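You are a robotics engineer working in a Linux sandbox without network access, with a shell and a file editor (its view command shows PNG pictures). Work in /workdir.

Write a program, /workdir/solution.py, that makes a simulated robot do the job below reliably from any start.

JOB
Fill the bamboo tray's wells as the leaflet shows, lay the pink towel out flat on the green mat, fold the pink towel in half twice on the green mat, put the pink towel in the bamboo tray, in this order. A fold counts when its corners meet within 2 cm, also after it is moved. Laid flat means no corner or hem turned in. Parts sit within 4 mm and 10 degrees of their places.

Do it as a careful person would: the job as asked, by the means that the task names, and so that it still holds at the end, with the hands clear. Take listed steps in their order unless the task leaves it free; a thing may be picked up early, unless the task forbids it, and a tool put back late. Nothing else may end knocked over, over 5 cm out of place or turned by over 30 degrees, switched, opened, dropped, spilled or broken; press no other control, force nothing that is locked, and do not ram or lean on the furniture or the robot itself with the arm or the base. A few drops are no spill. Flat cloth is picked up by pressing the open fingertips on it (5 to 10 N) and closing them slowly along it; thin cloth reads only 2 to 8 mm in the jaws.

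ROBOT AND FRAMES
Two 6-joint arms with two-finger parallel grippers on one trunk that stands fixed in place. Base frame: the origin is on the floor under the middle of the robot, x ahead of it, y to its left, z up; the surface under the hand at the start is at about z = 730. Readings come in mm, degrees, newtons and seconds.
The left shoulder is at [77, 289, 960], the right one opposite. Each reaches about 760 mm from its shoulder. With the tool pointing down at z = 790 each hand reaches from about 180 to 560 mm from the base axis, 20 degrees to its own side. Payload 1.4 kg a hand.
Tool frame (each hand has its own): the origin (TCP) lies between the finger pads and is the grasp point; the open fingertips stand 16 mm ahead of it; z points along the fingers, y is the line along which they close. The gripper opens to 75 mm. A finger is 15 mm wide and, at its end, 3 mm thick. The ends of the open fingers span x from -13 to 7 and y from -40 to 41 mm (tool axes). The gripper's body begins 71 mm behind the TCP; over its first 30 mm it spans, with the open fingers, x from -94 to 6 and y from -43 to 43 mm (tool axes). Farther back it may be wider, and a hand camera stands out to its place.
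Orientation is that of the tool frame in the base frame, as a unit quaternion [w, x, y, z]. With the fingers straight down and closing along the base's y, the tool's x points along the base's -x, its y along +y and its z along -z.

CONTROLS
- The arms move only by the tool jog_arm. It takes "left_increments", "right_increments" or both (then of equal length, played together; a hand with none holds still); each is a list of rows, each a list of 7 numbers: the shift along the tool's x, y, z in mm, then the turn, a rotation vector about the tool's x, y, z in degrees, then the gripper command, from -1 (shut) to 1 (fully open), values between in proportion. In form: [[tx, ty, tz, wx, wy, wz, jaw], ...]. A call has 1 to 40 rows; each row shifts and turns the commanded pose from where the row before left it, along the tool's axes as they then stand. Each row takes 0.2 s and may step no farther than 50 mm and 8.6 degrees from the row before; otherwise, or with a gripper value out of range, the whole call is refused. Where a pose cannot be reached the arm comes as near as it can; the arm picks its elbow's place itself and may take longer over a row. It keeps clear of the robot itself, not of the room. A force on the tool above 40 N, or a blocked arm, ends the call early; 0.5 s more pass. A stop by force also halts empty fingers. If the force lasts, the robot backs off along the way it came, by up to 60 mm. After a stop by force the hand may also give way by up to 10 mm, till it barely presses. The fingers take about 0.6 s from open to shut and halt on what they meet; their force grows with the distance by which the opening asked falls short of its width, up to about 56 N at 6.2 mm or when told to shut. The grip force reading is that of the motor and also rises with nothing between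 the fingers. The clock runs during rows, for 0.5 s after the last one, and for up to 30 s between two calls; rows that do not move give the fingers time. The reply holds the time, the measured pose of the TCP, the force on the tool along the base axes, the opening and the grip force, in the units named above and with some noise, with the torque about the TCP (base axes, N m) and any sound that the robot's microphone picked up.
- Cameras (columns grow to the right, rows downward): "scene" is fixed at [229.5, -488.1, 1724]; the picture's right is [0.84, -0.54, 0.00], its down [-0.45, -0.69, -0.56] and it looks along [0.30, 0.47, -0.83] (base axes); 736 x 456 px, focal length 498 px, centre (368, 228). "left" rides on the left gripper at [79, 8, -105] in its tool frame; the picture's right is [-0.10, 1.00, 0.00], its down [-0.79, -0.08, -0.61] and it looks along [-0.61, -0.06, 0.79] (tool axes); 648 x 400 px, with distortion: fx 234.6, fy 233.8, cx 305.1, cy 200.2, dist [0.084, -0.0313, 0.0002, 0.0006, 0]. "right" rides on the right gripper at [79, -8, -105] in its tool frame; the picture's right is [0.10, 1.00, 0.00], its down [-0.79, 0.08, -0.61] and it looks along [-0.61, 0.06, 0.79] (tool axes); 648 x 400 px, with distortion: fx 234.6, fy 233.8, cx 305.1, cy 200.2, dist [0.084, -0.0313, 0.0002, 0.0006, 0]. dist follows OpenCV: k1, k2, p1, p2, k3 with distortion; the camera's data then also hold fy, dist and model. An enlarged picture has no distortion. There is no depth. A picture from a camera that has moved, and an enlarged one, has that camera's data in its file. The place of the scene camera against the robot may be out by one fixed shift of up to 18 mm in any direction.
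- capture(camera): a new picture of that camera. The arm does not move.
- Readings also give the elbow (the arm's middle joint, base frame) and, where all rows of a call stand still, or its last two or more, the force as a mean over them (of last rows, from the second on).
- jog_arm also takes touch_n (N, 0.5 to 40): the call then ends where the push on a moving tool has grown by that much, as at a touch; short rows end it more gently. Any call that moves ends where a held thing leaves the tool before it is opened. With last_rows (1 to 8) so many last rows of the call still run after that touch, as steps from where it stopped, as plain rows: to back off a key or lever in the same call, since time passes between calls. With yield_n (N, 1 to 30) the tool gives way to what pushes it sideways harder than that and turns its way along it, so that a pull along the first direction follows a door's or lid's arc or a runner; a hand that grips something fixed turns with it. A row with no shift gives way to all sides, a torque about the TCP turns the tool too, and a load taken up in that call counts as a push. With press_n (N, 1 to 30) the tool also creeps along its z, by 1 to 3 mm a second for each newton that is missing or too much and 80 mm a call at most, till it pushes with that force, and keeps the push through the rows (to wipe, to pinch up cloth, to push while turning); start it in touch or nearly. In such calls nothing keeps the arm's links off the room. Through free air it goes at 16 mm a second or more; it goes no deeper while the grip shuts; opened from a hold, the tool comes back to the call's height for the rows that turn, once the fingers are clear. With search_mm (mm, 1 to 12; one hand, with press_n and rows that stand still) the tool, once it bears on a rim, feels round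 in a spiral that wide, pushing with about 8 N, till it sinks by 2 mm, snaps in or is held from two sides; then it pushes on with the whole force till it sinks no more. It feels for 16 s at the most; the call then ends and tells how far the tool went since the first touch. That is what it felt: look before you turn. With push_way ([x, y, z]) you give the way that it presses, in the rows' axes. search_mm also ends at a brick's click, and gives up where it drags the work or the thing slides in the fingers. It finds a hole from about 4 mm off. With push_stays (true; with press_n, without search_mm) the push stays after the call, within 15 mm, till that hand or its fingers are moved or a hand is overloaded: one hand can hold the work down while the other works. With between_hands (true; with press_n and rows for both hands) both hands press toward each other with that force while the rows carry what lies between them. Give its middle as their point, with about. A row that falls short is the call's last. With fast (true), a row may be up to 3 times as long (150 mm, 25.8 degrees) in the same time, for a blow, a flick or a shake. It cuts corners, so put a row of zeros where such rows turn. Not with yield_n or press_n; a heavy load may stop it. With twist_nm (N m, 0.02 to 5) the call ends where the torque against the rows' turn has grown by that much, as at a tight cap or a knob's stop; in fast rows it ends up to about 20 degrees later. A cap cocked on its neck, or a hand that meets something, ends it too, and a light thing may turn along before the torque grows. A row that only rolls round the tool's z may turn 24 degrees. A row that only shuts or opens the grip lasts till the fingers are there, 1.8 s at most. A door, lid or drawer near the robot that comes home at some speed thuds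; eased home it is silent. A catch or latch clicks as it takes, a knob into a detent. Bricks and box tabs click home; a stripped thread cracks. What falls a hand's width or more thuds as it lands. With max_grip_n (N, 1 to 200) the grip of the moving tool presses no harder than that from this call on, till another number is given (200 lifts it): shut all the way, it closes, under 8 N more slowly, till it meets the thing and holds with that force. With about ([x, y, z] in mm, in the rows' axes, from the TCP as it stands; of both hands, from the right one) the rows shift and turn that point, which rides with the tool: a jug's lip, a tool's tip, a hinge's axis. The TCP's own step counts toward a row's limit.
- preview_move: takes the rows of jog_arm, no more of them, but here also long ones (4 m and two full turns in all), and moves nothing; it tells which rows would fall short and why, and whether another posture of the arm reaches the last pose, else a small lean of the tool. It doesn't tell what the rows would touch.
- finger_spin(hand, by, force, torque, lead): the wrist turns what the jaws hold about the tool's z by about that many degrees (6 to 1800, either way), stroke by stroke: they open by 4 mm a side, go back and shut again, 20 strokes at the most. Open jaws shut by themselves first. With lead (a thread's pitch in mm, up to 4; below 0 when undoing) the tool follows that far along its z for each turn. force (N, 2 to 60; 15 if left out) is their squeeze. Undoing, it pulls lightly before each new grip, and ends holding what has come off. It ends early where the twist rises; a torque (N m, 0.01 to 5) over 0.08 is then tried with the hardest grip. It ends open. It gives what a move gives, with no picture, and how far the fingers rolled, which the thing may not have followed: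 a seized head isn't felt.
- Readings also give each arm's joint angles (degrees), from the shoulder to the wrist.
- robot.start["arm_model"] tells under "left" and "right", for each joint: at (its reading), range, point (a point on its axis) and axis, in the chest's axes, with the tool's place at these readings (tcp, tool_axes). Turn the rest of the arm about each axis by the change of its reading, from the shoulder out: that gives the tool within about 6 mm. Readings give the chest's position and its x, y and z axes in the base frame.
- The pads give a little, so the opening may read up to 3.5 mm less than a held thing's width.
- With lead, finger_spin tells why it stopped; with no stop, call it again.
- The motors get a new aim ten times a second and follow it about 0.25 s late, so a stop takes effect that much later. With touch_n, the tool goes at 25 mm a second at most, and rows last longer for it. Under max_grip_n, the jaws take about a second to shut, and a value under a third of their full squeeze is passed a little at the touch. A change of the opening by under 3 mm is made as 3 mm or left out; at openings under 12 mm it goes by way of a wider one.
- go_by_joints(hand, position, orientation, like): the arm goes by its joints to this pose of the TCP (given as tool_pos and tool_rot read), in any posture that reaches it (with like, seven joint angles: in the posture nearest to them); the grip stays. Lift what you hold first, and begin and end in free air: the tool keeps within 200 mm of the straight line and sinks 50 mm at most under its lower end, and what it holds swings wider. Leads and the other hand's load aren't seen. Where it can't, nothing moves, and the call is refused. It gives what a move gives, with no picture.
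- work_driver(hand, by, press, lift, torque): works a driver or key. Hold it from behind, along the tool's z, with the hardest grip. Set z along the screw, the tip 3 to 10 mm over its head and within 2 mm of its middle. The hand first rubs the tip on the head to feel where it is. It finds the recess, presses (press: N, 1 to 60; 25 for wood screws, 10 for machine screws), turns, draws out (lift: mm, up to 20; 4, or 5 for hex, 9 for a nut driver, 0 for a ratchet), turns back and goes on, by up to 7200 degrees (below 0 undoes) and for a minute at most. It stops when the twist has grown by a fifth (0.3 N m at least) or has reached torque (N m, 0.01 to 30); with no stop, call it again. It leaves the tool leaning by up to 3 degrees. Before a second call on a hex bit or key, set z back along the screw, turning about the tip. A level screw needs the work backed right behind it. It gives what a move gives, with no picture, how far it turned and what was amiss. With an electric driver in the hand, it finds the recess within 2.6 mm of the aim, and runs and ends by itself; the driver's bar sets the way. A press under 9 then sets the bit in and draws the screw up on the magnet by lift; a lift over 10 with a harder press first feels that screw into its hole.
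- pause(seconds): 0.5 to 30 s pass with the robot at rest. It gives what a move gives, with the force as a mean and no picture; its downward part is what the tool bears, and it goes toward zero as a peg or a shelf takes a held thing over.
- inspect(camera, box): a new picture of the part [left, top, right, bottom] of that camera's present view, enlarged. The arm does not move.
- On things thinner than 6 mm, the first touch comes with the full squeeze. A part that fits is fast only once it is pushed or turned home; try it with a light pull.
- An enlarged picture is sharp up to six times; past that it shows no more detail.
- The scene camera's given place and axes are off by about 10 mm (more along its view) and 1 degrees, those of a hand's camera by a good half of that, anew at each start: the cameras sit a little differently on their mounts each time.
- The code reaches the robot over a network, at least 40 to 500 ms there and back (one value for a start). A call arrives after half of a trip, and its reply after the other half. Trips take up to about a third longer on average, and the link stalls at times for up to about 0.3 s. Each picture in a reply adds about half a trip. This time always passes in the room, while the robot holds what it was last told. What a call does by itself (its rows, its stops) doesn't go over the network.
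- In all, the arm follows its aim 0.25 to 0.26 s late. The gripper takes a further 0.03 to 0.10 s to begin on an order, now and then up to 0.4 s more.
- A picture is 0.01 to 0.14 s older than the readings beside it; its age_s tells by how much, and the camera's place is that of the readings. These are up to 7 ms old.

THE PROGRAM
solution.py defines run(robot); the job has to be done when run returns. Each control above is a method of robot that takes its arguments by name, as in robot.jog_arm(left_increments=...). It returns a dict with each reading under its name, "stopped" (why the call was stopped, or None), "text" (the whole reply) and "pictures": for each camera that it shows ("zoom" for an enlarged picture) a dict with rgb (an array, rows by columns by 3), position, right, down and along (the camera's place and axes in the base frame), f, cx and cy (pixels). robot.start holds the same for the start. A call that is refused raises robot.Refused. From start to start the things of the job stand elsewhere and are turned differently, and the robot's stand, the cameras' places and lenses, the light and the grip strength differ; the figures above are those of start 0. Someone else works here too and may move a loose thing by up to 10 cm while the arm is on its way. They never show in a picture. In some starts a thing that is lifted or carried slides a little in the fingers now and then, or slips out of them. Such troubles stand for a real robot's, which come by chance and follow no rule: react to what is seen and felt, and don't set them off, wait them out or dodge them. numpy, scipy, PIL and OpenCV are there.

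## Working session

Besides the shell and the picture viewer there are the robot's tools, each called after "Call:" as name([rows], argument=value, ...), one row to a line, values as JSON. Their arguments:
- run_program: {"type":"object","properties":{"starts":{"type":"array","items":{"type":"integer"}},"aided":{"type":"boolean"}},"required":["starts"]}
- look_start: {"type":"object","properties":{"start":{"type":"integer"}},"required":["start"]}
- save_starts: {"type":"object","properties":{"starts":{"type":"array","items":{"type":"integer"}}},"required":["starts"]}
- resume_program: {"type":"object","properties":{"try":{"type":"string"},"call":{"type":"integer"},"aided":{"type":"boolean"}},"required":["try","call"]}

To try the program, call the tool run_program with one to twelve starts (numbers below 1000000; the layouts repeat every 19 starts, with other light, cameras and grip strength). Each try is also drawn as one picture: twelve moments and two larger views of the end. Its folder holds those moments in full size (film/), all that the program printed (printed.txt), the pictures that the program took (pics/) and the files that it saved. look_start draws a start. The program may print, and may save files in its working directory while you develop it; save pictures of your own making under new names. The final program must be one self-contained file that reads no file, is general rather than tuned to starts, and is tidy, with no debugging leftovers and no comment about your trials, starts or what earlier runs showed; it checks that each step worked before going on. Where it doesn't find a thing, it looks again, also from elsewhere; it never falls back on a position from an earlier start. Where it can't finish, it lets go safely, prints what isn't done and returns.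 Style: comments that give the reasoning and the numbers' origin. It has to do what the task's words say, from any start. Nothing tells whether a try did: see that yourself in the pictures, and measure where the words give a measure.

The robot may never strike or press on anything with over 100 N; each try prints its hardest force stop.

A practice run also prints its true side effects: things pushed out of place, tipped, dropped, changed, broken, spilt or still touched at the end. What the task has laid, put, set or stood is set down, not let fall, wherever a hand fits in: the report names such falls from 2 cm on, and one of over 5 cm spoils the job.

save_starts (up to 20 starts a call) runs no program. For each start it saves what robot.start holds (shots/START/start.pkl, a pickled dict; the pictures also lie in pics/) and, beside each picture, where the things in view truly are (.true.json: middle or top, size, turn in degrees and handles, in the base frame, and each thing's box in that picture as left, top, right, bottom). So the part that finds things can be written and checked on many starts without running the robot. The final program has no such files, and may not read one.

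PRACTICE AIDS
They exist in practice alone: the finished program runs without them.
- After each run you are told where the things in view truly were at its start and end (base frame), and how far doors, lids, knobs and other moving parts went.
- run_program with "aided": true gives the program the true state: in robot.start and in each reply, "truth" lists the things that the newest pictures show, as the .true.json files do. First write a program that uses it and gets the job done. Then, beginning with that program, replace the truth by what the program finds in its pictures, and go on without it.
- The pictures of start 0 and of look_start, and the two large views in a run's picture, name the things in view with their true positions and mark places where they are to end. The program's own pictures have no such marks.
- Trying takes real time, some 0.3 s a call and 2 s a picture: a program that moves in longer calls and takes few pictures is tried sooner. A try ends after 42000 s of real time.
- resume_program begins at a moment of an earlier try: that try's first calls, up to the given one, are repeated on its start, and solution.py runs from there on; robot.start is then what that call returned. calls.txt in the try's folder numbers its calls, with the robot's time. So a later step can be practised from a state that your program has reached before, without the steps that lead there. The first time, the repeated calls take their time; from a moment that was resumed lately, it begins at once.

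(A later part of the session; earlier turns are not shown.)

```bash
cd /workdir && cat p6_cloth.py
```

```text
# ---------------------------------------------------------------------------------------------
# Handling cloth. Places here are those of the point between the fingertips.
# ---------------------------------------------------------------------------------------------

TIP = vec(-3, 0, TIP_AHEAD)  # the middle of the fingers' ends, in tool axes
LEANS = sorted(np.arange(-40, 76, 2.5), key=abs)
HOVER = 100.0  # over the mat, and so over the parts in their wells


def tip_pose(point, axes):
    return point - axes @ TIP, axes


def tip_of(rig, hand):
    place, axes = rig.pose(hand)
    return place + axes @ TIP


def within_reach(rig, hand, point, axes):
    """The pose with the fingertips at the point, leaned away from the shoulder or toward it, and
    if need be turned, no more than the arm needs."""
    tight = []
    for swing, angle in itertools.product((0, -15, 15, -30, 30), LEANS):
        pose = tip_pose(point, leaning(turn(Z * swing) @ axes, point - ARM_BASE[hand], angle))
        room = rig.room(hand, *pose)
        if room > 1:
            return pose
        if room > -3:  # the joints' limits and the margins allow for that much
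            tight.append((room - (abs(angle) + abs(swing)) / 25, pose))
    if not tight:
        note("unreachable", hand, point, bearing(-axes[:, 0]))  # DEV
        raise Trouble(f"the towel's way is out of the {hand} arm's reach")
    return max(tight, key=lambda option: option[0])[1]


def carry(rig, paths, speed, **options):
    """Leads fingertips through (point, axes) waypoints. Cloth does not mind how the hand leans,
    so the axes give way wherever the arm could not follow otherwise."""
    keys = {hand: [(tip_of(rig, hand), rig.pose(hand)[1]), *path] for hand, path in paths.items()}
    legs = np.max([[length(b[0] - a[0]) for a, b in zip(path, path[1:])]
                   for path in keys.values()], 0)
    poses = {hand: [within_reach(rig, hand, a + part * (b - a),
                                 a_axes @ turn(part * turn_vector(a_axes.T @ b_axes)))
                    for (a, a_axes), (b, b_axes), leg in zip(path, path[1:], legs)
                    for part in np.linspace(0, 1, 2 + int(leg / 50))[1:]]
             for hand, path in keys.items()}
    return rig.move(poses, speed, **options)


def holds_cloth(rig, *hands):
    """Empty jaws read 0 mm; a single hem in them reads 2 mm."""
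    return all(1 < rig.width[hand] < 20 for hand in hands)


def bring(rig, paths, speed, **options):
    """carry() for hands that hold the towel. True if they arrived and still hold it."""
    return carry(rig, paths, speed, **options) and holds_cloth(rig, *paths)


def raise_cloth(rig, hands, height):
    """Lifts what has just been pinched. Pressing leaves the command a degree or two off the hand,
    which would throw a long call off by a centimetre; this short one brings the two together."""
    return bring(rig, {hand: [(at_height(tip_of(rig, hand), MAT_Z + height), rig.pose(hand)[1])]
                       for hand in hands}, 70)


def let_go(rig, hands, opening=44):
    """Opens slowly and draws the fingers out along their length, so that the pinched ridge can
    unroll behind them; then rises clear."""
    rig.grip({hand: np.linspace(0, opening, 4)[1:].clip(min(rig.width[hand], opening)) for hand in hands})
    back = {hand: tip_of(rig, hand) - 45 * rig.pose(hand)[1][:, 2] + 15 * Z for hand in hands}
    carry(rig, {hand: [(back[hand], rig.pose(hand)[1])] for hand in hands}, 60)
    carry(rig, {hand: [(back[hand] + 75 * Z, rig.pose(hand)[1])] for hand in hands}, 150)


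def tray_gap(rig, points):
    """The least distance of the points from the tray, in plan."""
    return length(np.maximum(abs(from_base(rig.calibration.tray, points)[:, :2]) - TRAY_HALF, 0)).min()


def clear_of_rim(rig, point, axes, opening):
    """Whether fingers that close on the mat at this point stay 8 mm off the tray's rim and rack,
    be it outside or inside. Under the towel, the rim would be gripped along with it."""
    pose = tip_pose(at_height(point, MAT_Z + 3), axes)
    fingers = np.vstack([finger_points(pose, width) for width in (0, opening)])
    fingers = fingers[fingers[:, 2] < RACK_Z + 4]
    u, v, _ = from_base(rig.calibration.tray, fingers).T
    return tray_gap(rig, fingers) > 8 or max(abs(u).max() - TRAY_HALF[0], -v.min() - TRAY_HALF[1],
                                             v.max() - RACK_FROM_V) < -16


Pinch = collections.namedtuple("Pinch", "cost hand point axes")


def plan_pinch(rig, hand, point, heading, leeway=0, pitch=0, lean=0 * Z):
    """The tool axes nearest to this heading and pitch with which the hand can pinch at the point;
    the cost is how many degrees off they are, and infinite if there are none. Both fingertips
    must bear, so the hand is only rolled by what `lean` (degrees along a way) asks for."""
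    options = [(abs(swing) * 0.6 + abs(tilt - pitch), swing, tilt)
               for swing in range(-leeway, leeway + 1, 10) for tilt in range(-30, 41, 5)]
    for cost, swing, tilt in sorted(options):
        axes = leaning(attitude(heading + swing, tilt), lean, length(lean))
        if (all(rig.room(hand, *tip_pose(at_height(point, MAT_Z + up), axes)) > 1 for up in (3, HOVER))
                and clear_of_rim(rig, point, axes, 54)):
            return Pinch(cost, hand, at_height(point, MAT_Z), axes)
    return Pinch(math.inf, hand, point, None)


def pinch(rig, cloth, plan, opening, force, radius, aim=lambda picture, point: (point, 0)):
    """Looks from close by whether the towel still lies as it did within `radius` of the planned
    point, presses the open fingertips on it and closes them slowly along it. `aim` may take a
    better point, and a turn of the hand, from that picture. True if the jaws then hold cloth."""
    _, hand, point, axes = plan
    rig.travel({hand: tip_pose(point + HOVER * Z, axes)}, {hand: FULL_OPENING}, rest=2)
    picture = rig.look(hand)
    shift = cloth.shift_seen(picture, point, radius)
    if shift is None:
        return False
    point, swing = aim(picture, point + shift)
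    if rig.room(hand, *tip_pose(point + 5 * Z, turn(Z * swing) @ axes)) > -1:
        axes = turn(Z * swing) @ axes
    if not clear_of_rim(rig, point, axes, opening):
        note("RIM")  # DEV
        return False
    # A finger's end reaches 10 mm to either side of its middle, so pitch makes one edge lower.
    above = tip_pose(point + (18 + 10 * abs(axes[2, 0]) + opening / 2 * abs(axes[2, 1])) * Z, axes)
    rig.move({hand: [above]}, 120, {hand: opening})
    rig.settle({hand: above}, within=1.5, tries=2)
    dev_pinch(rig, hand, "above", point)  # DEV
    for _ in range(4):  # friction can slow the creep, so it goes on till the hand sinks no more
        before = tip_of(rig, hand)[2]
        press_down(rig, hand, force, [opening] * 8)
        if tip_of(rig, hand)[2] > before - 1.5 or tip_of(rig, hand)[2] < MAT_Z + 2:
            break
    dev_pinch(rig, hand, "pressed", point)  # DEV
    # The ridge collapsing between the fingers can pass for a thing lost, which ends the call.
    openings = np.linspace(opening, 0, 9)[1:]
    while len(openings) and not press_down(rig, hand, force, openings):
        openings = openings[1:][openings[1:] < rig.width[hand] - 2]
    dev_pinch(rig, hand, "shut", point)  # DEV
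    return holds_cloth(rig, hand)


def release(rig):
    """Ends a move that has not gone as planned: whatever is still held is lowered to the mat, and
    the hands let go and rise clear."""
    holding = [hand for hand in HANDS if holds_cloth(rig, hand)]
    if any(tip_of(rig, hand)[2] > MAT_Z + 45 for hand in holding):
        carry(rig, {hand: [(at_height(tip_of(rig, hand), MAT_Z + 40),
                            attitude(bearing(-rig.pose(hand)[1][:, 0])))] for hand in holding}, 100)
    low = [hand for hand in HANDS if rig.width[hand] < 20 or tip_of(rig, hand)[2] < MAT_Z + 80]
    if low:
        let_go(rig, low)


# ---------------------------------------------------------------------------------------------
# Laying the towel out. The work frame has its origin under the middle of the flat towel's near
# hem, and the mat's axes.
# ---------------------------------------------------------------------------------------------

def footprint(work):
    return to_base(work, [(u, v, MAT_Z) for u in np.linspace(0, TOWEL_SHORT, 7)
                          for v in np.linspace(-TOWEL_LONG / 2, TOWEL_LONG / 2, 7)])


def work_frame(rig):
    """The near hem lies 25 mm inside the mat, and no nearer than x = 258, where a hand's camera
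    would meet the robot's beam. With the middle at y = 145 the left hand reaches the towel's right
    end to fold it and the right hand its middle to take it away; the tray may force it leftward."""
    mat = rig.calibration.mat
    u, v, _ = from_base(mat, (258, 145, 0))
    for v in np.arange(min(v, MAT_HALF[1] - 235), MAT_HALF[1] - 225, 5):
        work = to_base(mat, (max(u, 25 - MAT_HALF[0]), v, 0)) + mat[2] * Z
        if tray_gap(rig, footprint(work)) > 45:
            break
    return work


def plan_tip(rig, hand, tip, outward):
    """A heap's tip is pinched across its bisector, with the hand facing `outward` or the heap; in
    the latter case it is pitched forward, to keep the fingers' sloping backs off the heap."""
    return plan_pinch(rig, hand, tip.point + 22 * tip.inward,
                      bearing(tip.inward) + 180 * outward, 80, 0 if outward else 20)


def pinch_tip(rig, cloth, tip, plan, openings):
    """A tip that slips from between the fingers is tried again with a wider bite, farther in."""
    return any(pinch(rig, cloth, plan._replace(point=plan.point + max(0, opening / 2 - 20) * tip.inward),
                     opening, 8, 60) for opening in openings)


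def plan_hem_end(rig, hand, cloth, tip, way, outward, insets):
    """The end of a hem that runs that way from the tip is pinched with the jaws closing along the
    hem; squeezed on the bias, the weave would shear instead of rising. Gives the pinch and which of
    the `insets` from the corner it has: the first, unless the tray or the leaflet is in the way."""
    way = max([unit(way), *tip.sides], key=lambda side: side @ unit(way) + 0.06 * (side @ unit(way) < 0.9999))
    inside, options = np.cross(way, Z) * SIDE[hand] * (1 if outward else -1), []
    for inset in insets:
        near = cloth.outline[length(cloth.outline - tip.point) < inset + 43] - tip.point
        a = (near @ way).min() + inset
        b = min((near @ inside)[abs(near @ way - a) < 15], default=0)
        # Pitched forward, a fingertip bears on its rear edge, 10 mm behind its middle.
        plan = plan_pinch(rig, hand, tip.point + a * way + (b + (8 if outward else 18)) * inside,
                          bearing(inside) + 180 * outward, 30, 15)
        options.append((plan._replace(cost=plan.cost + inset - insets[0]), inset))
    return min(options, key=lambda option: option[0].cost)


def tow_goal(rig, hand, start, work, side, inset=40):
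    """Where a corner is towed to: along the near hem's place to the left (side 1) or the right,
    by 340 mm if the mat, the tray and the arm's reach allow."""
    goals = to_base(work, [(max(inset, 293 - work[0]), side * v, MAT_Z) for v in range(100, 340, 10)])
    for goal, farther in zip(goals, goals[1:]):
        if (length(goal - start) > 340 or tray_gap(rig, [farther]) < 70
                or abs(from_base(rig.calibration.mat, farther)[1]) > MAT_HALF[1] - 30
                or length((farther - ARM_BASE[hand])[:2]) > 500):
            break
    return goal


def tow(rig, hand, goal, work):
    """Draws a held corner low over the mat and leaves it at the goal. That pulls the heap out and
    straightens the hem from this corner to the next."""
    start, side = tip_of(rig, hand), np.sign(from_base(work, goal)[1])
    axes = attitude(work[2] - side * (90 if side == SIDE[hand] else 35), 15)
    # Bowing toward the robot, the way draws the heap's far end into reach.
    bend = vec(goal[0], (start[1] + goal[1]) / 2, MAT_Z + 70)
    if bring(rig, {hand: [(bend, axes), (goal + 45 * Z - 25 * side * Y, axes), (goal + 12 * Z, axes)]},
             130, rest=1):
        let_go(rig, [hand], 36)


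def hang_and_lay(rig, drop, tail, goal, heading):
    """The left hand lifts the towel till it hangs free, `drop` mm long, over `tail`, and lays it
    down from there to the goal. Its end grazes the mat at first, and so trails instead of curling
    under."""
    def way(*stages):
        return [(tail + part * (goal - tail) + z * Z, attitude(heading)) for part, z in stages]

    halfway = (at_height((tip_of(rig, "left") + tail) / 2, MAT_Z + drop / 2 + 50),
               attitude((bearing(-rig.pose("left")[1][:, 0]) + heading) / 2))
    if (raise_cloth(rig, ["left"], 60)
            and bring(rig, {"left": [halfway, *way((0, drop + 40))]}, 150, rest=4)
            and dev_span(rig, "hung")  # DEV
            and bring(rig, {"left": way((0, drop + 5), (0.27, 0.85 * drop), (0.66, 0.41 * drop), (0.9, 50), (1, 15))},
                      130, rest=1)):
        let_go(rig, ["left"], 36)


def spread(rig, work, outward, insets):
    """Lifts the towel by the held ends of a long hem and lays it down with the same face up,
    dragging it a little so that it comes to lie smooth. The hem that is held ends as the far one
    if the hands face `outward`."""
    def way(*stages):
        # The hem is taut at this span: besides the inset, each pair of jaws takes up 8 mm of it.
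        return {hand: [(to_base(work, (min(TOWEL_SHORT + 25, limit) - u if outward else u,
                                       SIDE[hand] * (TOWEL_LONG / 2 - 8 - inset), MAT_Z + z)),
                        attitude(work[2], 15, SIDE[hand] * roll)) for u, z, roll in stages]
                for hand, inset in zip(HANDS, insets)}

    # The hanging hem is to touch down 50 mm beyond its place, but 20 mm short of the leaflet.
    limit = TOWEL_SHORT + 50
    if rig.leaflet is not None:
        foot = from_base(work, to_base(rig.leaflet, [(0, v, 0) for v in np.linspace(-1, 1, 29) * LEAFLET_HALF]))
        limit = min([limit] + [u - 20 for u, v, _ in foot if abs(v) < TOWEL_LONG / 2 + 10])
    far = TOWEL_SHORT + 50 if outward else max(TOWEL_SHORT, limit)
    note("SPREAD", outward, limit, insets)  # DEV
    if (raise_cloth(rig, HANDS, 50)
            and bring(rig, way((170, TOWEL_SHORT + 35, 0), (far, TOWEL_SHORT + 20, 0)), 130, rest=2)
            and dev_span(rig, "hang")  # DEV
            and bring(rig, way((far - 5, 262, 0), (far - 70, 232, 0), (105, 115, 0), (45, 42, 12), (15, 16, 18)),
                      130, rest=1)):
        return let_go(rig, HANDS, 40)
    # If one corner has slipped out, the other is brought to the middle, away from the tray.
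    for hand in HANDS:
        if holds_cloth(rig, hand) and not holds_cloth(rig, other(hand)):
            note("SLIPPED", other(hand))  # DEV
            rig.travel({other(hand): rest_pose(other(hand))})
< truncated lines 282-403 >
... measured again from close by."""
        ends = [hem_seen(picture, rig.calibration.mat, point, side * sheet.across, 8) for side in (1, -1)]
        note("HEM", [end and (end[0] - point) @ sheet.across for end in ends])  # DEV
        whole = all(ends) and abs(length(ends[0][0] - ends[1][0]) - TOWEL_SHORT) < 16
        return (ends[0][0] + ends[1][0]) / 2 if whole else point, 0

    plans = [plan_pinch(rig, hand, end - 14 * SIDE[hand] * sheet.along, bearing(-SIDE[hand] * sheet.along) + SKEW)
             for hand, end in zip(HANDS, sheet.corners.mean(1)[::-1])]
    if max(plan.cost for plan in plans) == math.inf:
        return False
    rig.travel({"right": rest_pose("right")})
    if all(pinch(rig, cloth, plan, 50, 8, 260, middle) for plan in plans):
        span = length((tip_of(rig, "left") - tip_of(rig, "right"))[:2])

        def way(*stages):
            return {hand: [(to_base(work, (u, SIDE[hand] * span / 2, MAT_Z + z)),
                            leaning(attitude(work[2] - 90 * SIDE[hand]), -toward(work[2]), lean))
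                           for u, z, lean in stages] for hand in HANDS}

        # The hems graze the mat at first, so that they trail instead of curling under. The top
        # layer is on the inside of the bend at the jaws and gains 9 mm there; leaning lessens that.
        if (raise_cloth(rig, HANDS, 40) and raise_cloth(rig, HANDS, 160)
                and bring(rig, way((-30, 155, 0)), 110, rest=3)
                and dev_hang(rig)  # DEV
                and bring(rig, way((-15, 136, 0), (60, 105, 5), (105, 62, 18), (132, 37, 28), (150, 17, 32)), 110, rest=1)):
            dev_f1(rig, "down")  # DEV
            let_go(rig, HANDS, 40)
    return True


# The pinch for the second fold: its distance from the strip's end and from its open side, and the
# opening. The outer fingertip just bears on the hems. Ten millimetres farther in, the flap beyond
# the jaws would be too heavy to unroll when it is let go.
FLAP_INSET, FLAP_SIDE, FLAP_OPENING = 30, 60, 54


def fold_across(rig, cloth, strip):
    """The second fold. The left hand pinches a ridge across both layers at the strip's right end
    and turns that end over onto the left one. False if it cannot reach."""
    def inside(corner, hem, inset):
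        return corner + FLAP_SIDE * hem + inset * np.cross(Z, hem)

    def aim(picture, point):
        corner, hem = corner_seen(picture, mat, strip.corners[0, 0] + point - plan.point, -strip.along, hems[0])
        note("AIM", (inside(corner, hem, FLAP_INSET) - point) @ np.stack([strip.along, strip.across]).T, wrap(bearing(hem) - bearing(hems[0])))  # DEV
        return inside(corner, hem, FLAP_INSET), wrap(bearing(hem) - bearing(hems[0]))

    # The strip is a little bowed, so each end is reckoned from its own hem.
    mat, hems = rig.calibration.mat, unit(strip.corners[:, 1] - strip.corners[:, 0])
    plan = plan_pinch(rig, "left", inside(strip.corners[0, 0], hems[0], FLAP_INSET), bearing(hems[0]))
    if plan.cost == math.inf:
        return False
    rig.travel({"right": rest_pose("right")})
    if not pinch(rig, cloth, plan, FLAP_OPENING, 10, 200, aim):
        return True
    start, axes = at_height(tip_of(rig, "left"), MAT_Z), rig.pose("left")[1]

    def way(corner, hem, *stages):
        """Let go, the ridge and the flap beyond it unroll by their length less what has slipped
        under the fingertips, and 5 mm away from the open side. The farther the hand leans over, the
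        less the two layers part in doing so; 55 degrees is all that the gripper's body allows."""
        goal = inside(corner, hem, 11.5 - FLAP_INSET - FLAP_OPENING / 2) - 4 * hem
        return [(start + part * (goal - start) + z * Z, leaning(attitude(bearing(heading)), np.cross(heading, Z), lean))
                for part, z, lean in stages for heading in [(1 - part) * -axes[:, 0] + part * hem]]

    # The pinch drags the strip by 10 to 16 mm, so its left end is measured again on the way, while
    # the crease still rolls. Once the flap lies on the strip, a pull on it moves the whole packet.
    expected = strip.corners[1, 0] + start - plan.point - 15 * strip.along
    over = way(expected, hems[1], (0.2, 88, 16), (0.45, 110, 38), (0.72, 86, 55))
    back = [(start + 12 * strip.along + 35 * Z, axes), (start - 5 * strip.along + 15 * Z, axes)]
    # Two layers read 6 mm or more in the jaws, and one 4 mm; then the end is put back.
    if bring(rig, {"left": back[:1]}, 70) and rig.width["left"] > 5:
        if not bring(rig, {"left": over}, 100, rest=2):
            return True
        corner, hem = corner_seen(rig.look("left"), mat, expected, strip.along, hems[1])
        dev_end(rig, strip, expected, corner, wrap(bearing(hem) - bearing(hems[1])))  # DEV
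        # So it is if the strip has come farther than that. The ridge then runs right across it, and in
        # unrolling would part the flap's corners by over 2 cm.
        if rig.width["left"] > 5 and (strip.corners[1, 0] - corner) @ strip.along < 17.5:
            down = way(corner, hem, (0.9, 52, 55), (0.99, 36, 55), (1, 23, 55))
            if bring(rig, {"left": down[:2]}, 100, rest=1) and bring(rig, {"left": down[2:]}, 40, rest=1):
                note("W", rig.width["left"], tip_of(rig, "left") - down[2][0])  # DEV
                let_go(rig, ["left"])
                dev_look(rig, "unrolled", strip.along)  # DEV
            return True
        back = over[-2::-1] + back
    note("BACK", rig.width["left"])  # DEV
    carry(rig, {"left": back}, 90)
    return True


def unfold(rig, cloth, packet, work):
    """Undoes both folds as far as one hand can. It takes the top layer alone by its hem, lifts it
    till the towel hangs, and lays it down leftward. That leaves a long hem on top, on the robot's
    side. False if the hand cannot reach."""
    # Both fingertips bear on the top layer even if it is 2 cm short.
    plan = plan_pinch(rig, "left", packet.corners[1, 0] + 70 * packet.across - 40 * packet.along,
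                      bearing(packet.across), 20)
    if plan.cost == math.inf:
        return False
    rig.travel({"right": rest_pose("right")})
    for opening in (30, 35, 28, 42):
        if pinch(rig, cloth, plan, opening, 7, 200) and rig.width["left"] < 5.5:
            break
        release(rig)
    else:
        return False

    def way(*stages):
        return {"left": [(to_base(work, (90, v, MAT_Z + z)), attitude(work[2])) for v, z in stages]}

    # The towel hangs 370 mm from the jaws; its hem grazes the mat at first, and so trails.
    note("UNDO w", rig.width["left"], "")  # DEV
    if (raise_cloth(rig, ["left"], 35)
            and bring(rig, way((100, 130), (20, 200), (-70, 290), (-190, 400)), 130, rest=3)
            and bring(rig, way((-190, 370), (-90, 315), (50, 150), (140, 50), (175, 17)), 130, rest=1)):
        let_go(rig, ["left"])
    return True


# The packet is pinched this far off its middle, toward the side with the four corners; any farther
# from the jaws, the lowest of them would droop and be turned under when it is laid down.
OFF_MIDDLE = 16


def plan_packet(rig, hems, along):
    """The packet is taken by its four hems, which keeps its corners together; by its crease it
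    would fan open. One fingertip bears on top of it and the other, by a lean of 12 degrees, on the
    mat 5 mm before the hems. Gives the pinch, and the headings of the packet, hems first, as it
    lies and as it is to lie in the tray; they count on from each other the way the wrist can turn."""
    point, tray, options = hems - 32 * along + OFF_MIDDLE * np.cross(Z, along), rig.calibration.tray, []
    for side, end in itertools.product((90, -90), (90, -90)):
        plans, headings = [], []
        for at, angle in ((point, bearing(along)), (to_base(tray, (0, -26, 0)), tray[2] + end)):
            plans.append(plan_pinch(rig, "right", at, angle + side, lean=-12 * toward(angle)))
            radial = bearing(at - ARM_BASE["right"])
            headings.append(radial + wrap(angle + side - radial) - side)
        # The crease, which is let down first, had better hang at the end away from the parts.
        options.append((plans[0].cost + min(plans[1].cost, 60) / 2 + 20 * (end < 0), plans[0], side, *headings))
    return min(options, key=lambda option: option[0])[1:]


def slide_packet(rig, packet, work):
    """The left hand presses its open fingertips on the packet and slides it within the right hand's
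    reach, turning it till its hems face that arm. Cloth clings to cloth more than to the mat, so the
    layers move as one, except that the top one gives way toward the crease. So the packet never
    goes crease first: it goes sideways from the table's edge, turns, and only then goes right."""
    turned = wrap(-135 - bearing(packet.along))
    for y in range(130, 300, 15):
        way = vec(work[0] + 150, y, MAT_Z) - packet.middle
        stages = [(packet.middle + way * (ramp(part, 0, 0.4), ramp(part, 0.4, 1), 0), part * turned)
                  for part in np.linspace(0, 1, 6)]
        if tray_gap(rig, np.vstack([circle(place, 130, 16)[:, 0] for place, _ in stages])) > 5:
            break

    def poses(heading, z):
        return [tip_pose(place + z * Z, attitude(heading + angle)) for place, angle in stages]

    heading = max(range(-180, 180, 15), key=lambda h: min(rig.room("left", *pose) for pose in poses(h, 15)))
    rig.travel({"left": poses(heading, HOVER)[0], "right": rest_pose("right")}, {"left": FULL_OPENING})
    rig.move({"left": poses(heading, 4 * LAYER + 10)[:1]}, 120)
    press_down(rig, "left", 3, [FULL_OPENING] * 8)
    note("SLIDE", stages[-1], heading, tip_of(rig, "left"))  # DEV
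    rig.move({"left": poses(heading, tip_of(rig, "left")[2] - MAT_Z)[1:]}, 130, press_n=3)
    note("SLID", tip_of(rig, "left"), rig.reply["left_ft_force"])  # DEV
    rig.shift({"left": 90 * Z}, 120)
    return stages[-1][0], turn(Z * turned) @ packet.along


def carry_packet(rig, cloth, packet, plan, side, first, last):
    """Lifts the packet till it hangs clear of the parts, and lays it into the tray crease first."""
    def stage(crease, heading, ahead, z):
        return (at_height(crease + ahead * toward(heading) + OFF_MIDDLE * toward(heading + 90), MAT_Z + z),
                leaning(attitude(heading + side), -toward(heading), 12))

    # Four layers in a ridge read 11 to 13 mm; with less, the lowest has been left behind.
    rig.travel({"left": rest_pose("left")})
    dev_quad("before", packet.along)  # DEV
    if not (pinch(rig, cloth, plan, 74, 8, 200) and rig.width["right"] > 9 and raise_cloth(rig, ["right"], 35)):
        return packet.middle, packet.along
    # The middle of the tray's floor is at v = -26. The fingertips end 155 mm from the crease.
    goal = to_base(rig.calibration.tray, (0, -26, MAT_Z))
    start, end = packet.corners[0].mean(0), goal - 106 * toward(last)
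    way = [stage(start, first, 140, 90), stage(start, first, 90, 155), stage(start, first, 50, 215)]
    way += [stage(start + part * (end - start), first + part * (last - first), 50 * (1 - part), 240)
            for part in (0.2, 0.4, 0.6, 0.8, 1)]
    if (bring(rig, {"right": way}, 130, rest=3)
            and bring(rig, {"right": [stage(end, last, ahead, z) for ahead, z in
                                      ((10, 175), (40, 140), (85, 105), (133, 60), (155, 27))]}, 100, rest=1)):
        note("W", rig.width["right"])  # DEV
        let_go(rig, ["right"], 54)
        dev_look(rig, "free", toward(last), "right")  # DEV
    return goal, toward(last)


def in_tray(rig, cloth):
    u, v, _ = from_base(rig.calibration.tray, cloth.outline).T
    note("INTRAY", u.min(), u.max(), v.min(), v.max())  # DEV
    return max(abs(u).max() - TRAY_HALF[0], -v.min() - TRAY_HALF[1], v.max() - RACK_FROM_V - 10) < 20


def put_away(rig, cloth, packet, work):
    """Takes the packet into the tray, or else within reach of the hand that can. Gives where its
    middle is then, and the way from its crease to its hems."""
    plan, *headings = plan_packet(rig, packet.corners[1].mean(0), packet.along)
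    note("PUT", plan.cost, *headings)  # DEV
    if plan.cost > 20:
        return slide_packet(rig, packet, work)
    return carry_packet(rig, cloth, packet, plan, *headings)


MOST_MOVES = 60
MOST_MOVES = 26  # DEV


def fold_towel(rig, expected):
    """Lays the towel out, folds it twice and puts it in the tray; gives how far apart its corners
    are there. It is looked at after every move, and its outline tells whether to go on, to try that
    move again, or to undo the folds and begin anew."""
    # Bounds of the long and the short sides and of a corner's gap after each step. A fold that is
    # 2 cm off makes the outline 1 cm larger. The loose ones tell a poor fold from a heap.
    shapes = (((390, 430), (258, 290), 13), ((385, 430), (122, 158), 18), ((185, 240), (122, 175), 30))
    loose_packet = (160, 270), (100, 200), 50
    done, folds, way = 0, 0, Y  # steps that have worked; folds made, well or poorly
    spreader = Spreader(rig)
    for hand in HANDS:  # told only to shut, the jaws often halt on the ridge with a fifth of that
        rig.grip({hand: FULL_OPENING}, max_grip_n=50)
    for moves_left in range(MOST_MOVES, 0, -1):
        cloth = see_towel(rig, expected, 2**folds)
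        sheet, work = Sheet(cloth, way), work_frame(rig)
        dev_sheet(rig, done, cloth, sheet)  # DEV
        if done == 3:
            view_tray(rig)
            if in_tray(rig, cloth):
                return corners_apart(rig, sheet, TRAY_FLOOR_Z)
        # Moving it may part the corners by a little more. Starting anew takes up to ten moves.
        if (done < 3 and sheet.measures(*shapes[done])
                and dev_accept(rig, done, sheet, moves_left)  # DEV
                and (done < 2 or moves_left < 10 or corners_apart(rig, sheet, MAT_Z) < 17.5)):
            done, spreader = done + 1, Spreader(rig)
        elif done and not sheet.measures(*shapes[done - 1]):
            done = 0
        expected, way = footprint(work), Y
        try:
            if done == 3:
                middle, way = put_away(rig, cloth, sheet, work)
                expected = circle(middle, 130, 12)[:, 0]
            elif done == 2 and fold_across(rig, cloth, sheet):
                folds, expected = 2, circle(sheet.middle + 100 * sheet.along, 130, 12)[:, 0]
            elif done == 1 and fold_along(rig, cloth, sheet, work):
                folds, expected = 1, expected[:28] + 25 * toward(work[2])
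            elif folds and sheet.measures(*loose_packet) and unfold(rig, cloth, sheet, work):
                done, folds, expected = 0, 1, expected[:28]
            else:
                spreader.move(cloth, work)
                done = folds = 0
        except Trouble as trouble:
            print(f"A move was broken off ({trouble}); the next look shows what has come of it.")
            note("TROUBLE", trouble)  # DEV
        release(rig)
    raise Trouble("the towel does not come to lie as it should")
```

```bash
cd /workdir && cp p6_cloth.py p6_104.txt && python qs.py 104
```

```text
4_59 34 T 64 O(75,27) 110 O 111 I 113* |F 10,-11 5,-6 d15 |U 5,-6 -2,-14 -16,-9 m21 g12.5 ||undo3.8 57 O 61 I 111 Oslip 61 H 50 O 74 I 108 O 112* |F -1,-10 5,-6 d16 |U -2,-10 -13,-19 -23,-14 m27 g7.4 |B -2,-9 -14,-19 -33,-16 m37 |T 5,-9 -12,-15 -25,-13 m30 g2.9
4_61 34 T 63 rim rim rim 65 O 114 O 115* |F 3,-13 6,-6 d18 BACK6.7 d17 |U 3,-13 10,-13 -3,-9 m16 g-0.1 ||undo3.3 51 O 65 I 79 O 88 I 114* |F 3,-7 -2,-6 d18 BACK7.6 d5 |U -34,11 -41,5 -19,2 m41 g17.0 |B -35,10 -42,3 -26,0 m42 |T -30,13 -38,3 -18,3 m38 g2.6
4_64 30 T 64 O 115* |F 6,-10 8,-7 d13 |U 5,-9 -1,-7 -9,-2 m16 g7.0 ||undo5.2 55 O 59 I 54 H 49 I 75 O 71 I 113* |F 0,18 3,-14 d18 BACK8.8 d15 |U 2,19 11,3 -1,16 m19 g16.3 |B 2,19 10,1 -5,11 m19 |T 14,25 22,9 10,20 m28 g4.7
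4_65 34 T 60 O 114 I 112* |F -14,17 -15,41 d12 |U -13,17 -2,1 -16,43 m46 g2.4 ||undo3.1 47 H 54 I 78 H 46 O 75 H 50 O 83 H 46 O 113* I 112* |F 2,-5 -3,-15 d14 |U -3,-15 -10,-12 -69,-1 m69 |B -2,-15 -9,-13 -18,-12 m22 |T 12,-6 0,-7 -6,-6 m18 |B 10,-9 -2,-7 -8,-5 m18 rim |B 10,-9 -2,-7 -8,-4 m18 rim |B 10,-9 -2,-7 -8,-4 m18 rim |B 10,-9 -2,-7 -8,-4 m18 rim |B 10,-9 -2,-7 -8,-5 m18 rim |B 10,-9 -2,-7 -8,-4 m18 rim |B 10,-9 -2,-7 -8,-5 m18 rim
4_67 35 T 56 O 109 O 116* |F 7,-4 9,-8 d16 |U 6,-3 -6,-11 -12,-6 m18 g18.3 ||undo3.7 48 I 113* |F 5,-9 8,-11 d14 |U 7,-8 -2,-19 -9,-13 m19 g10.0 |B 6,-8 -3,-21 -15,-15 m23 |T 7,-5 -6,-22 -12,-11 m23 g3.1
4_68
4_69 32 T 57 H 47 H 34 T 23 T 25 T 37 T 27 T 31 T 28 T 24 T 30 T 24 T 33 T 23 T 27 T 37 T 33 T 60 I 105 O 111* |F 2,-14 0,-7 d17 |U 0,-6 -2,0 -9,10 m18 |B 0,-6 -2,-1 -15,7 m20 |T 13,-2 6,4 1,8 m16 g1.6
4_70 30 T 59 O(27,50) 109 O 111 111 O 112 I 91 H 51 O 89 I 110 O 116* |F 1,-9 7,-4 d13 |U 1,-8 3,-9 -14,-11 m18 g15.0 |B 0,-8 2,-11 -17,-12 m21 |T 10,-12 5,-17 -10,-15 m20 g2.4
4_71 32 T 62 O 107 I 113* |F 4,-10 4,-5 d13 |U 4,-9 -1,-11 -11,-8 m15 g13.5 ||undo4.8 47 I 65 I(27,100) 100 O 116* |F 4,-11 3,-8 d15 |U 3,-7 -8,3 1,-3 m14 g13.8 |B 2,-8 -16,0 -1,-5 m20 |T 16,1 11,-5 -3,-11 m22 g4.2
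4_73 29 T 54 O 115* |F 4,-10 8,-6 d14 |U 4,-10 -2,-13 -9,-11 m14 g12.0 ||undo5.0 48 I 63 I 66 I(27,100) 92 I 115* |F 7,-9 5,-8 d15 |U 5,-8 -5,-10 -11,-2 m17 g15.8 |B 6,-8 -5,-10 -13,-4 m19 |T 9,-8 1,-16 -8,-15 m18 g3.2
4_75 35 T 63 O 116* |F 2,-7 8,-2 d16 |U 2,-7 -10,-12 -15,-8 m17 g2.7 ||undo5.0 51 O 65 O(100,27) 61 I 81 O 87 I(27,50) 115* |F -1,-5 5,-7 d15 |U 0,-5 9,-3 -6,5 m17 g-0.7 |B -1,-5 6,-3 -13,1 m20 |T 6,0 12,1 -4,11 m19 g2.1
4_77 28 T 63 O 115* |F 3,-9 6,-6 d19 BACK7.1 d8 |U 3,-9 24,-3 11,-3 m24 g9.0 ||undo4.1 54 O 64 65 I 113* |F -7,-26 -1,-8 d16 |U -1,-8 17,6 -1,16 m24 ||undo4.1 52 O 59 H 26 T 32 T 26 T 45 O 68 O(100,100) 65 I 72 H 42 O 74 I 68 O 70 H 47 H
```

```bash
cd /workdir && sed -n 278,408p p6_cloth.py
```

```text
        if holds_cloth(rig, hand) and not holds_cloth(rig, other(hand)):
            note("SLIPPED", other(hand))  # DEV
            rig.travel({other(hand): rest_pose(other(hand))})
            carry(rig, {hand: [(to_base(work, (130, 0, MAT_Z + 300)), attitude(work[2]))]}, 130)


class Spreader:
    """Works toward a flat towel, a move at a time."""

    def __init__(self, rig):
        self.rig = rig
        self.missed = []  # where pinches have come up empty
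        self.best = 0.0  # the most of the towel's area that has lain open since it last hung
        self.idle = 0  # how many moves in a row have not added to that
        self.outward = None  # the side from which it was last spread

    def move(self, cloth, work):
        """Both hands spread the towel if they can take the ends of a long hem. If they cannot, or
        if that leads nowhere, it is shaken out."""
        share = cloth.area / (TOWEL_LONG * TOWEL_SHORT)
        self.idle = 0 if share > self.best + 0.05 else self.idle + 1
        self.best = max(self.best, share)
        if self.idle >= (5 if share > 0.8 else 2) or not self._spread(cloth, work, share > 0.8):
            self.best, self.outward = 0.0, None
            (self._tow if share < 0.34 else self._shake)(cloth, work)

    def _doubt(self, *tips):
        return 25 * sum(length(tip.point - point) < 30 for tip in tips for point in self.missed)

    def _spread(self, cloth, work, nearly_flat):
        rig, hems, options = self.rig, long_hems(cloth), []
        for score, *tips in hems[:4]:
            way = tips[0].point - tips[1].point
            if score > max(-65, hems[0][0] - 70) and length(way) > 320 and abs(bearing(way) - 90) < 70:
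                outward = np.cross(way, cloth.outline.mean(0) - tips[1].point)[2] > 0
                # An edge that has just been held in vain had a doubled corner in the jaws, unless it
                # is a crease. Some way from such a corner the layers have parted.
                again = outward == self.outward and not nearly_flat
                plans, insets = zip(*[plan_hem_end(rig, hand, cloth, tip, -SIDE[hand] * way, outward,
                                                   (27, 50, 75, 100)[3 * (again and tip.square < 0.5):])
                                      for hand, tip in zip(HANDS, tips)])
                note("PAIR", score, *[tip.point for tip in tips], outward, [p.cost for p in plans], insets)  # DEV
                cost = sum(plan.cost for plan in plans)
                # Laid outward, the towel comes to lie flat twice as often. But where a side has
                # brought no gain, it may be a crease and not a hem.
                if cost < 140:
                    options.append((cost / 2 - score + self._doubt(*tips) - 20 * outward
                                    + 100 * (self.idle % 2 and outward == self.outward), tips, plans, outward, insets))
        if not options:
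            return False
        _, tips, plans, outward, insets = min(options, key=lambda option: option[0])
        rig.travel({"right": rest_pose("right")})
        for tip, plan in zip(tips, plans):
            # The narrowest bite that holds is the likeliest to hold one layer only.
            if not any(pinch(rig, cloth, plan, opening, 8, 70) for opening in (34, 44, 54)):
                self.missed.append(tip.point)
                return True
        self.outward, self.missed = outward, []
        spread(rig, work, outward, insets)
        return True

    def _shake(self, cloth, work):
        """Hung by any point, the towel falls open, and laid down it trails a true corner. Hung by
        that, it often shows a long hem. A corner is sharp and sticks far out."""
        rig, middle = self.rig, cloth.outline.mean(0)
        options = [(tip.blunt + self._doubt(tip) - 0.3 * length(tip.point - middle) - 0.1 * tip.point[1]
                    + plan.cost / 2, tip, plan, outward)
                   for tip in cloth.tips() for outward in (False, True)
                   for plan in [plan_tip(rig, "left", tip, outward)]]
        cost, tip, plan, outward = min(options, key=lambda option: option[0], default=[math.inf] * 4)
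        if cost == math.inf:
            raise Trouble("the left hand can reach no corner of the towel")
        # From the mat's left end it is laid to the right, by its diagonal's length if that leaves
        # the corner well clear of the tray.
        left = min(330, MAT_HALF[1] - 30 - from_base(rig.calibration.mat, at_height(work, 0))[1])
        goals = to_base(work, [(45, left - v, MAT_Z) for v in range(470, 300, -10)])
        goal = next((goal for goal in goals if tray_gap(rig, [goal]) > 90), goals[-1])
        tail = to_base(work, (130 + min(100, 2 * length(goal - goals[0])), left, MAT_Z))
        note("SHAKE", plan.point, outward, goal, tail)  # DEV
        rig.travel({"right": rest_pose("right")})
        if pinch_tip(rig, cloth, tip, plan, (32, 40, 56)):
            self.missed = []
            hang_and_lay(rig, 480, tail, goal, work[2])
        else:
            self.missed.append(tip.point)

    def _tow(self, cloth, work):
        """A heap is pulled out by a sharp tip on the robot's side, which need not cross the rest.
        The tip should go a long way, and straight away from the heap."""
        rig, middle, options = self.rig, cloth.outline.mean(0), []
        inset = np.clip(170 - from_base(work, middle)[0], 40, 120)
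        for tip, (hand, side) in itertools.product(cloth.tips(), (("right", -1), ("left", -1), ("left", 1))):
            goal = tow_goal(rig, hand, tip.point, work, side, inset)
            cost = (3 * (tip.blunt + tip.angle) + 10 * (tip.point[0] + self._doubt(tip))
                    + max(0, 340 - length(goal - tip.point))**2 / 300 + 25 * (hand == "left") + 25 * (side > 0)
                    - 70 * unit(goal - tip.point) @ unit(tip.point - middle))
            if not near_other(hand, tip.point):
                options += [(cost + plan.cost / 2, tip, plan, goal)
                            for plan in (plan_tip(rig, hand, tip, outward) for outward in (False, True))]
        cost, tip, plan, goal = min(options, key=lambda option: option[0], default=[math.inf] * 4)
        if cost == math.inf:
            raise Trouble("no hand can reach a corner of the towel")
        note("TOW", plan.hand, plan.point, goal, bearing(-plan.axes[:, 0]))  # DEV
        rig.travel({other(plan.hand): rest_pose(other(plan.hand))})
        if pinch_tip(rig, cloth, tip, plan, (40, 56)) and raise_cloth(rig, [plan.hand], 40):
            tow(rig, plan.hand, goal, work)
        else:
            self.missed.append(tip.point)


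# ---------------------------------------------------------------------------------------------
# Folding it and putting it away
# ---------------------------------------------------------------------------------------------

# In the second fold the outer layer goes the longer way round, and ends 14 mm short of the inner
# one. So that the two pairs of corners share that, the first fold sets its top layer about 5 mm to
# the left: the jaws close askew by this many degrees, and so join the halves that far apart.
SKEW = 6


def fold_along(rig, cloth, sheet, work):
    """The first fold. Each hand pinches the middle of a short hem; lifted, the halves hang side by
    side, and they are laid down away from the robot. False if the hands cannot reach the hems."""
    def middle(picture, point):
        """An error here counts twice in the fold, so the hem is measured again from close by."""
        ends = [hem_seen(picture, rig.calibration.mat, point, side * sheet.across, 8) for side in (1, -1)]
        note("HEM", [end and (end[0] - point) @ sheet.across for end in ends])  # DEV
        whole = all(ends) and abs(length(ends[0][0] - ends[1][0]) - TOWEL_SHORT) < 16
        return (ends[0][0] + ends[1][0]) / 2 if whole else point, 0

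    plans = [plan_pinch(rig, hand, end - 14 * SIDE[hand] * sheet.along, bearing(-SIDE[hand] * sheet.along) + SKEW)
```

```bash
cd /workdir && cat p5_towel.py
```

```text
# ---------------------------------------------------------------------------------------------
# Seeing the towel
# ---------------------------------------------------------------------------------------------

TOWEL_LONG, TOWEL_SHORT = 418.0, 276.0  # measured on the towel lying flat
LAYER = 6.0  # what each layer adds to the folded towel's height

Tip = collections.namedtuple("Tip", "index point inward angle blunt sides square")


def glares(rgb):
    return (rgb[..., 0] > 240) & (rgb[..., 2] >= rgb[..., 1])


def shows_towel(rgb):
    return (is_pink(rgb) > 0.3) | glares(rgb)


def sort_cloth(picture, points, mat):
    """Masks of the points that show the towel's pink, bare ground, glare on the mat (which only
    the towel is bright enough for), and anything at all."""
    view = picture.colours(points) * ~behind_beam(points, picture.place)[..., None]
    u, v, _ = from_base(mat, points).transpose(2, 0, 1)
    glare = glares(view) & (in_box(u, v, MAT_HALF[0] - 15, MAT_HALF[1] - 15) > 0)
    pale = ndimage.binary_erosion((is_pale(view) > 0.7) & (is_pink(view) < 0.1) & ~glare,
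                                  iterations=2)  # blurred edges are pale too, but thin
    bare = (is_mat(view) > 0.6) | (is_wood(view) > 0.8) | pale
    return np.array([is_pink(view) > 0.3, bare, glare, view.max(-1) > 8])


def hem_seen(picture, mat, point, outward, spread):
    """Where a picture from close by shows the towel to end `outward` of a point on it, and which
    way is truly outward there. A line is fitted to its edge over `spread` mm to either side; where
    that edge is hidden, the result is None."""
    sideways, aside, steps = np.cross(Z, outward), np.linspace(-spread, spread, 15), np.arange(0, 170, 0.5)
    points = at_height(point, MAT_Z + LAYER - 1) + aside[:, None, None] * sideways + steps[:, None] * outward
    pink, bare, glare, seen = sort_cloth(picture, points, mat)
    cloth, beyond = (ndimage.binary_opening(mask, np.ones((1, 5))) for mask in (pink | glare, bare))
    ends = (steps * (cloth & (beyond.cumsum(1) == 0))).max(1)
    # What follows the edge may be too shadowed to tell, but it must not be the hand itself.
    clear = (ends > 0) & (seen & (abs(steps - ends[:, None] - 6) < 3)).any(1)
    if clear.sum() < 8:
        return None
    slope, distance = stats.theilslopes(ends[clear], aside[clear], method="joint")[:2]
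    return point + distance * outward, unit(outward - slope * sideways)


def corner_seen(picture, mat, corner, outward, hem):
    """Measures a corner that is known to about a centimetre. Its hem runs the way `hem` and faces
    `outward`. Gives the corner and that way anew, or as they were if an edge is hidden."""
    end = hem_seen(picture, mat, corner - 20 * outward + 45 * hem, outward, 32)
    side = hem_seen(picture, mat, corner - 20 * outward + 28 * hem, -hem, 8)
    if end is None or side is None or end[1] @ outward < 0.95:
        return corner, hem
    hem = unit(hem - (hem @ end[1]) * end[1])
    return end[0] + (side[0] - end[0]) @ hem * hem, hem


def evenly(line, step):
    """A closed line, smoothed a little and with its points `step` apart."""
    line = ndimage.gaussian_filter1d(line, 1.0, axis=0, mode="wrap")
    line = np.vstack([line, line[:1]])
    along = np.r_[0, np.cumsum(length(np.diff(line, axis=0)))]
    return np.stack([np.interp(np.arange(0, along[-1], step), along, k) for k in line.T], 1)


class Cloth:
    """The towel's footprint at the height z: what some picture shows pink and none shows bare,
    so that several views carve away what a heap's height adds to each."""

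    def __init__(self, pictures, mat, z):
        plan = Plan(mat[:2] - (350, 490), mat[:2] + (350, 490), 2)
        points = plan.points(z)
        pink, bare, glare, seen = np.any([sort_cloth(p, points, mat) for p in pictures], 0)
        labels, count = ndimage.label(ndimage.binary_opening((pink | glare) & ~bare, np.ones((3, 3))))
        self.area, self.z, self.mat = 0.0, z, mat.copy()
        if not count:
            return
        mask = labels == 1 + np.argmax(ndimage.sum(pink, labels, range(1, count + 1)))
        mask = ndimage.binary_fill_holes(ndimage.binary_closing(mask, np.ones((3, 3))))
        contour = max(cv2.findContours(np.uint8(mask), cv2.RETR_EXTERNAL, cv2.CHAIN_APPROX_NONE)[0],
                      key=len)[:, 0]
        self.area = mask.sum() * plan.cell**2
        self.whole = (ndimage.binary_dilation(mask, iterations=3) & ~mask & ~seen).sum() < 12
        self.outline = evenly(points[contour[:, 1], contour[:, 0]], 2.0)

    def tips(self):
        """Where the outline comes to a point, judged over 30 mm to either side. `blunt` is the
        angle over 10 mm: about 110 degrees for a true corner, and more for a rounded fold."""
        line = self.outline
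        before, after, *close = (unit(np.roll(line, k, 0) - line) for k in (15, -15, 5, -5))
        inward = unit(before + after)
        angle, blunt = (np.degrees(np.arccos(np.clip((a * b).sum(1), -1, 1)))
                        for a, b in ((before, after), close))
        blunt = ndimage.minimum_filter1d(blunt, 5, mode="wrap")
        winding = np.cross(line, np.roll(line, -1, 0))[:, 2].sum()
        angle[np.cross(after, before)[:, 2] * winding < 0] = 180  # a notch is no tip
        sharpest = (angle == ndimage.minimum_filter1d(angle, 21, mode="wrap")) & (angle < 140)
        tips = []
        for k in np.flatnonzero(sharpest):
            # A corner that lies out has two straight hems, 80 mm long at least, at a right angle.
            hems = [line.take(k + way * np.arange(5, 41), 0, mode="wrap") for way in (-1, 1)]
            sides = [unit(hem[-1] - hem[0]) for hem in hems]
            bow = max(abs(np.cross(hem - hem[0], side)[:, 2]).max() for hem, side in zip(hems, sides))
            square = ramp(abs(sides[0] @ sides[1]), 0.4, 0.15) * ramp(bow, 8, 3)
            tips.append(Tip(k, line[k], inward[k], angle[k], blunt[k], sides, square))
        return tips

    def shift_seen(self, picture, point, radius, expected=0 * Z):
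        """How far off a picture from close by shows the outline around a point to be, the nearest
        parts counting most; None if no shift within 25 mm of the expected one makes it fit."""
        plan, most = Plan(point[:2] - radius, point[:2] + radius + 0.5, 1), 25
        pink, bare, _, _ = sort_cloth(picture, plan.points(self.z), self.mat)
        votes = (1.0 * pink - bare) / (1 + (2.5 * length(plan.xy - point[:2]) / radius) ** 4)
        inside = np.full(np.array(votes.shape) + 2 * most, -1, np.float32)
        cv2.fillPoly(inside, [np.int32(((self.outline + expected)[:, :2] - plan.low + most)[:, ::-1].round())], 1)
        misfit = (abs(votes).sum() - cv2.matchTemplate(inside, np.float32(votes), cv2.TM_CCORR)) / 2
        shifts = most - np.indices(misfit.shape).transpose(1, 2, 0)
        best = np.unravel_index(np.argmin(misfit + min(4, radius / 20) * length(shifts)), misfit.shape)
        note("shift", shifts[best], misfit[best] / radius, abs(votes).sum() / radius**2)  # DEV
        fits = misfit[best] < 14 * radius and abs(shifts[best]).max() < most
        return vec(*shifts[best], 0) + expected if fits else None


class Sheet:
    """The four sides that fit a Cloth's outline best; dragging bows a hem by a centimetre, so
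    long sides are parabolas. `along` is the direction of the longer two that is nearest to a given
    way; `across` points to the right of it. corners[a][b] is at the end -along (a = 0) or +along
    (a = 1), and on the side -across or +across."""

    def __init__(self, cloth, way):
        _, (first, second), angle = cv2.minAreaRect(np.float32(cloth.outline[:, :2]))
        along = toward(angle + 90 * (second > first))
        along *= 1 if along @ way > 0 else -1
        axes = np.stack([along, np.cross(along, Z)])
        local = cloth.outline @ axes.T
        low, high = local.min(0), local.max(0)
        local, half = (local - (low + high) / 2), (high - low) / 2
        nearest = np.argmin(half - abs(local), 1)
        sides, self.waviness = {}, 0.0
        for k, side in itertools.product((0, 1), (0, 1)):
            some = local[(nearest == k) & ((local[:, k] > 0) == side) & (abs(local[:, 1 - k]) < half[1 - k] - 20)]
            sides[k, side] = np.poly1d(np.polyfit(some[:, 1 - k], some[:, k], 1 + (half[1 - k] > 120))
                                       if len(some) > 10 else 0)
            self.waviness = max([self.waviness, *abs(sides[k, side](some[:, 1 - k]) - some[:, k])])
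        self.corners = np.zeros((2, 2, 3))
        for a, b in itertools.product((0, 1), (0, 1)):
            meet = vec(0, 0)
            for k in (0, 1) * 3:
                meet[k] = np.clip(sides[k, (a, b)[k]](meet[1 - k]), -half[k] - 30, half[k] + 30)
            self.corners[a, b] = ((low + high) / 2 + meet) @ axes + MAT_Z * Z
        self.middle = self.corners.mean((0, 1))
        self.lengths = length(self.corners[1] - self.corners[0])
        self.widths = length(self.corners[:, 1] - self.corners[:, 0])
        self.along = unit((self.corners[1] - self.corners[0]).sum(0))
        self.across = np.cross(self.along, Z)
        # A corner that is turned in leaves a gap between the outline and where its sides meet.
        self.gaps = length((cloth.outline[:, None, None] - self.corners)[..., :2]).min(0)

    def measures(self, lengths, widths, gap):
        """Whether both long and both short sides lie within these bounds and no corner is missing."""
        return (all(lengths[0] < side < lengths[1] for side in self.lengths)
                and all(widths[0] < side < widths[1] for side in self.widths)
                and max(self.gaps.max(), self.waviness) < gap)


def long_hems(cloth):
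    """Pairs of tips, the left one first, by how likely they are the ends of a long hem: about as
    far apart as that hem is long, with the outline running straight from one to the other, and
    best of all square corners whose sides point at each other. A likely pair scores over -50."""
    def likelihood(pair):
        way = pair[0].point - pair[1].point
        first, last = sorted(tip.index for tip in pair)
        aside = np.roll(abs(np.cross(cloth.outline - pair[0].point, unit(way))[:, 2]), -first)
        bow = min(aside[:last - first].max(), aside[last - first:].max())
        score = -max(0.7 * (TOWEL_LONG - 10 - length(way)), 2.5 * (length(way) - TOWEL_LONG - 10), 0)
        score -= 1.5 * max(bow - 20, 0)
        for tip in pair:
            aligned = max(abs(side @ unit(way)) for side in tip.sides)
            score += 40 * tip.square * ramp(aligned, 0.85, 0.97) - max(tip.angle - 100, 0) / 2
        return score

    pairs = itertools.combinations(sorted(cloth.tips(), key=lambda tip: -tip.point[1]), 2)
    return sorted(((likelihood(pair), *pair) for pair in pairs), key=lambda entry: -entry[0])


def see_towel(rig, expected, layers=1):
    """Looks at the towel where it is expected, from at least two sides and until all of its
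    outline has been seen. If it is not there, the whole mat is searched."""
    mat, pictures = rig.calibration.mat, []
    thirds = [to_base(mat, [(u - 60, v + dv, MAT_Z) for u in (-200, 0, 150) for dv in (-150, 150)])
              for v in (250, -250, 0)]
    for _ in range(7):
        pictures.append(look_over(rig, expected, pictures))
        cloth = Cloth(pictures, rig.calibration.mat, MAT_Z + min(layers * LAYER - 1, 16))
        if cloth.area > 0.08 * TOWEL_LONG * TOWEL_SHORT:
            expected = cloth.outline[::15]
            if cloth.whole and len(pictures) >= 2 + (layers == 1 and cloth.area < 0.4 * TOWEL_LONG * TOWEL_SHORT):
                keep("cloth", pictures[-1], outline=cloth.outline, tips=[tuple(t)[1:] for t in cloth.tips()], area=cloth.area)  # DEV
                return cloth
        elif thirds:
            expected = thirds.pop(0)
    raise Trouble("the towel cannot be seen whole")


def corners_apart(rig, packet, floor):
    """How far apart the four corners of the towel are that lies folded twice on this floor. From
    above, its top layer is a smooth face that no sharp edge crosses. That layer goes the longest way
    round the folds, so its corner is the innermost; the farthest one shows in the outline beyond it."""
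    out, aside = np.mgrid[-50:22:0.25, -50:22:0.25]
    points = (at_height(packet.corners[1, 0], floor + 4 * LAYER)
              + out[..., None] * packet.along - aside[..., None] * packet.across)
    frame = points[::287, ::287].reshape(4, 3)
    whole = look_over(rig, frame, backs=range(0, 250, 25), heights=(260,))
    picture = rig.close_up(whole, frame, 3)
    _KEPT[-1].update(tag="gap", packet=packet.corners, along=packet.along, floor=floor)  # DEV
    # Glare leaves green unsaturated the longest. A shadow's edge is as steep blurred as it is
    # unblurred, and so drops out of the difference.
    light = np.log(picture.colours(points)[..., 1] + 10)
    sharp = np.hypot(*(ndimage.gaussian_filter(light, np.roll((1.5, 6), k), np.roll((1, 0), k))
                       - ndimage.gaussian_filter(light, np.roll((4, 6), k), np.roll((1, 0), k))
                       for k in (0, 1)))
    top, low = (ndimage.binary_opening(shows_towel(cv2.GaussianBlur(picture.colours(level), (0, 0), 1.5)),
                                       iterations=3) for level in (points, points - 2 * LAYER * Z))
    if not top[:80, :80].any():
        return math.inf
    smooth = top & (sharp < 3.5 * np.median(sharp[top]))
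    labels, _ = ndimage.label(ndimage.binary_erosion(smooth, iterations=2, border_value=1))
    face = labels == 1 + np.bincount(labels[:80, :80].ravel(), minlength=2)[1:].argmax()
    corner = np.unravel_index(np.argmax(np.where(face, out + aside, -np.inf)), face.shape)
    out, aside = out - out[corner], aside - aside[corner]
    note("GAP", (np.hypot(out, aside) * (low & (out >= 0) & (aside >= 0))).max() - 3.5)  # DEV
    # The blur ends the face 2.5 mm short of either hem.
    return (np.hypot(out, aside) * (low & (out >= 0) & (aside >= 0))).max() - 3.5
```

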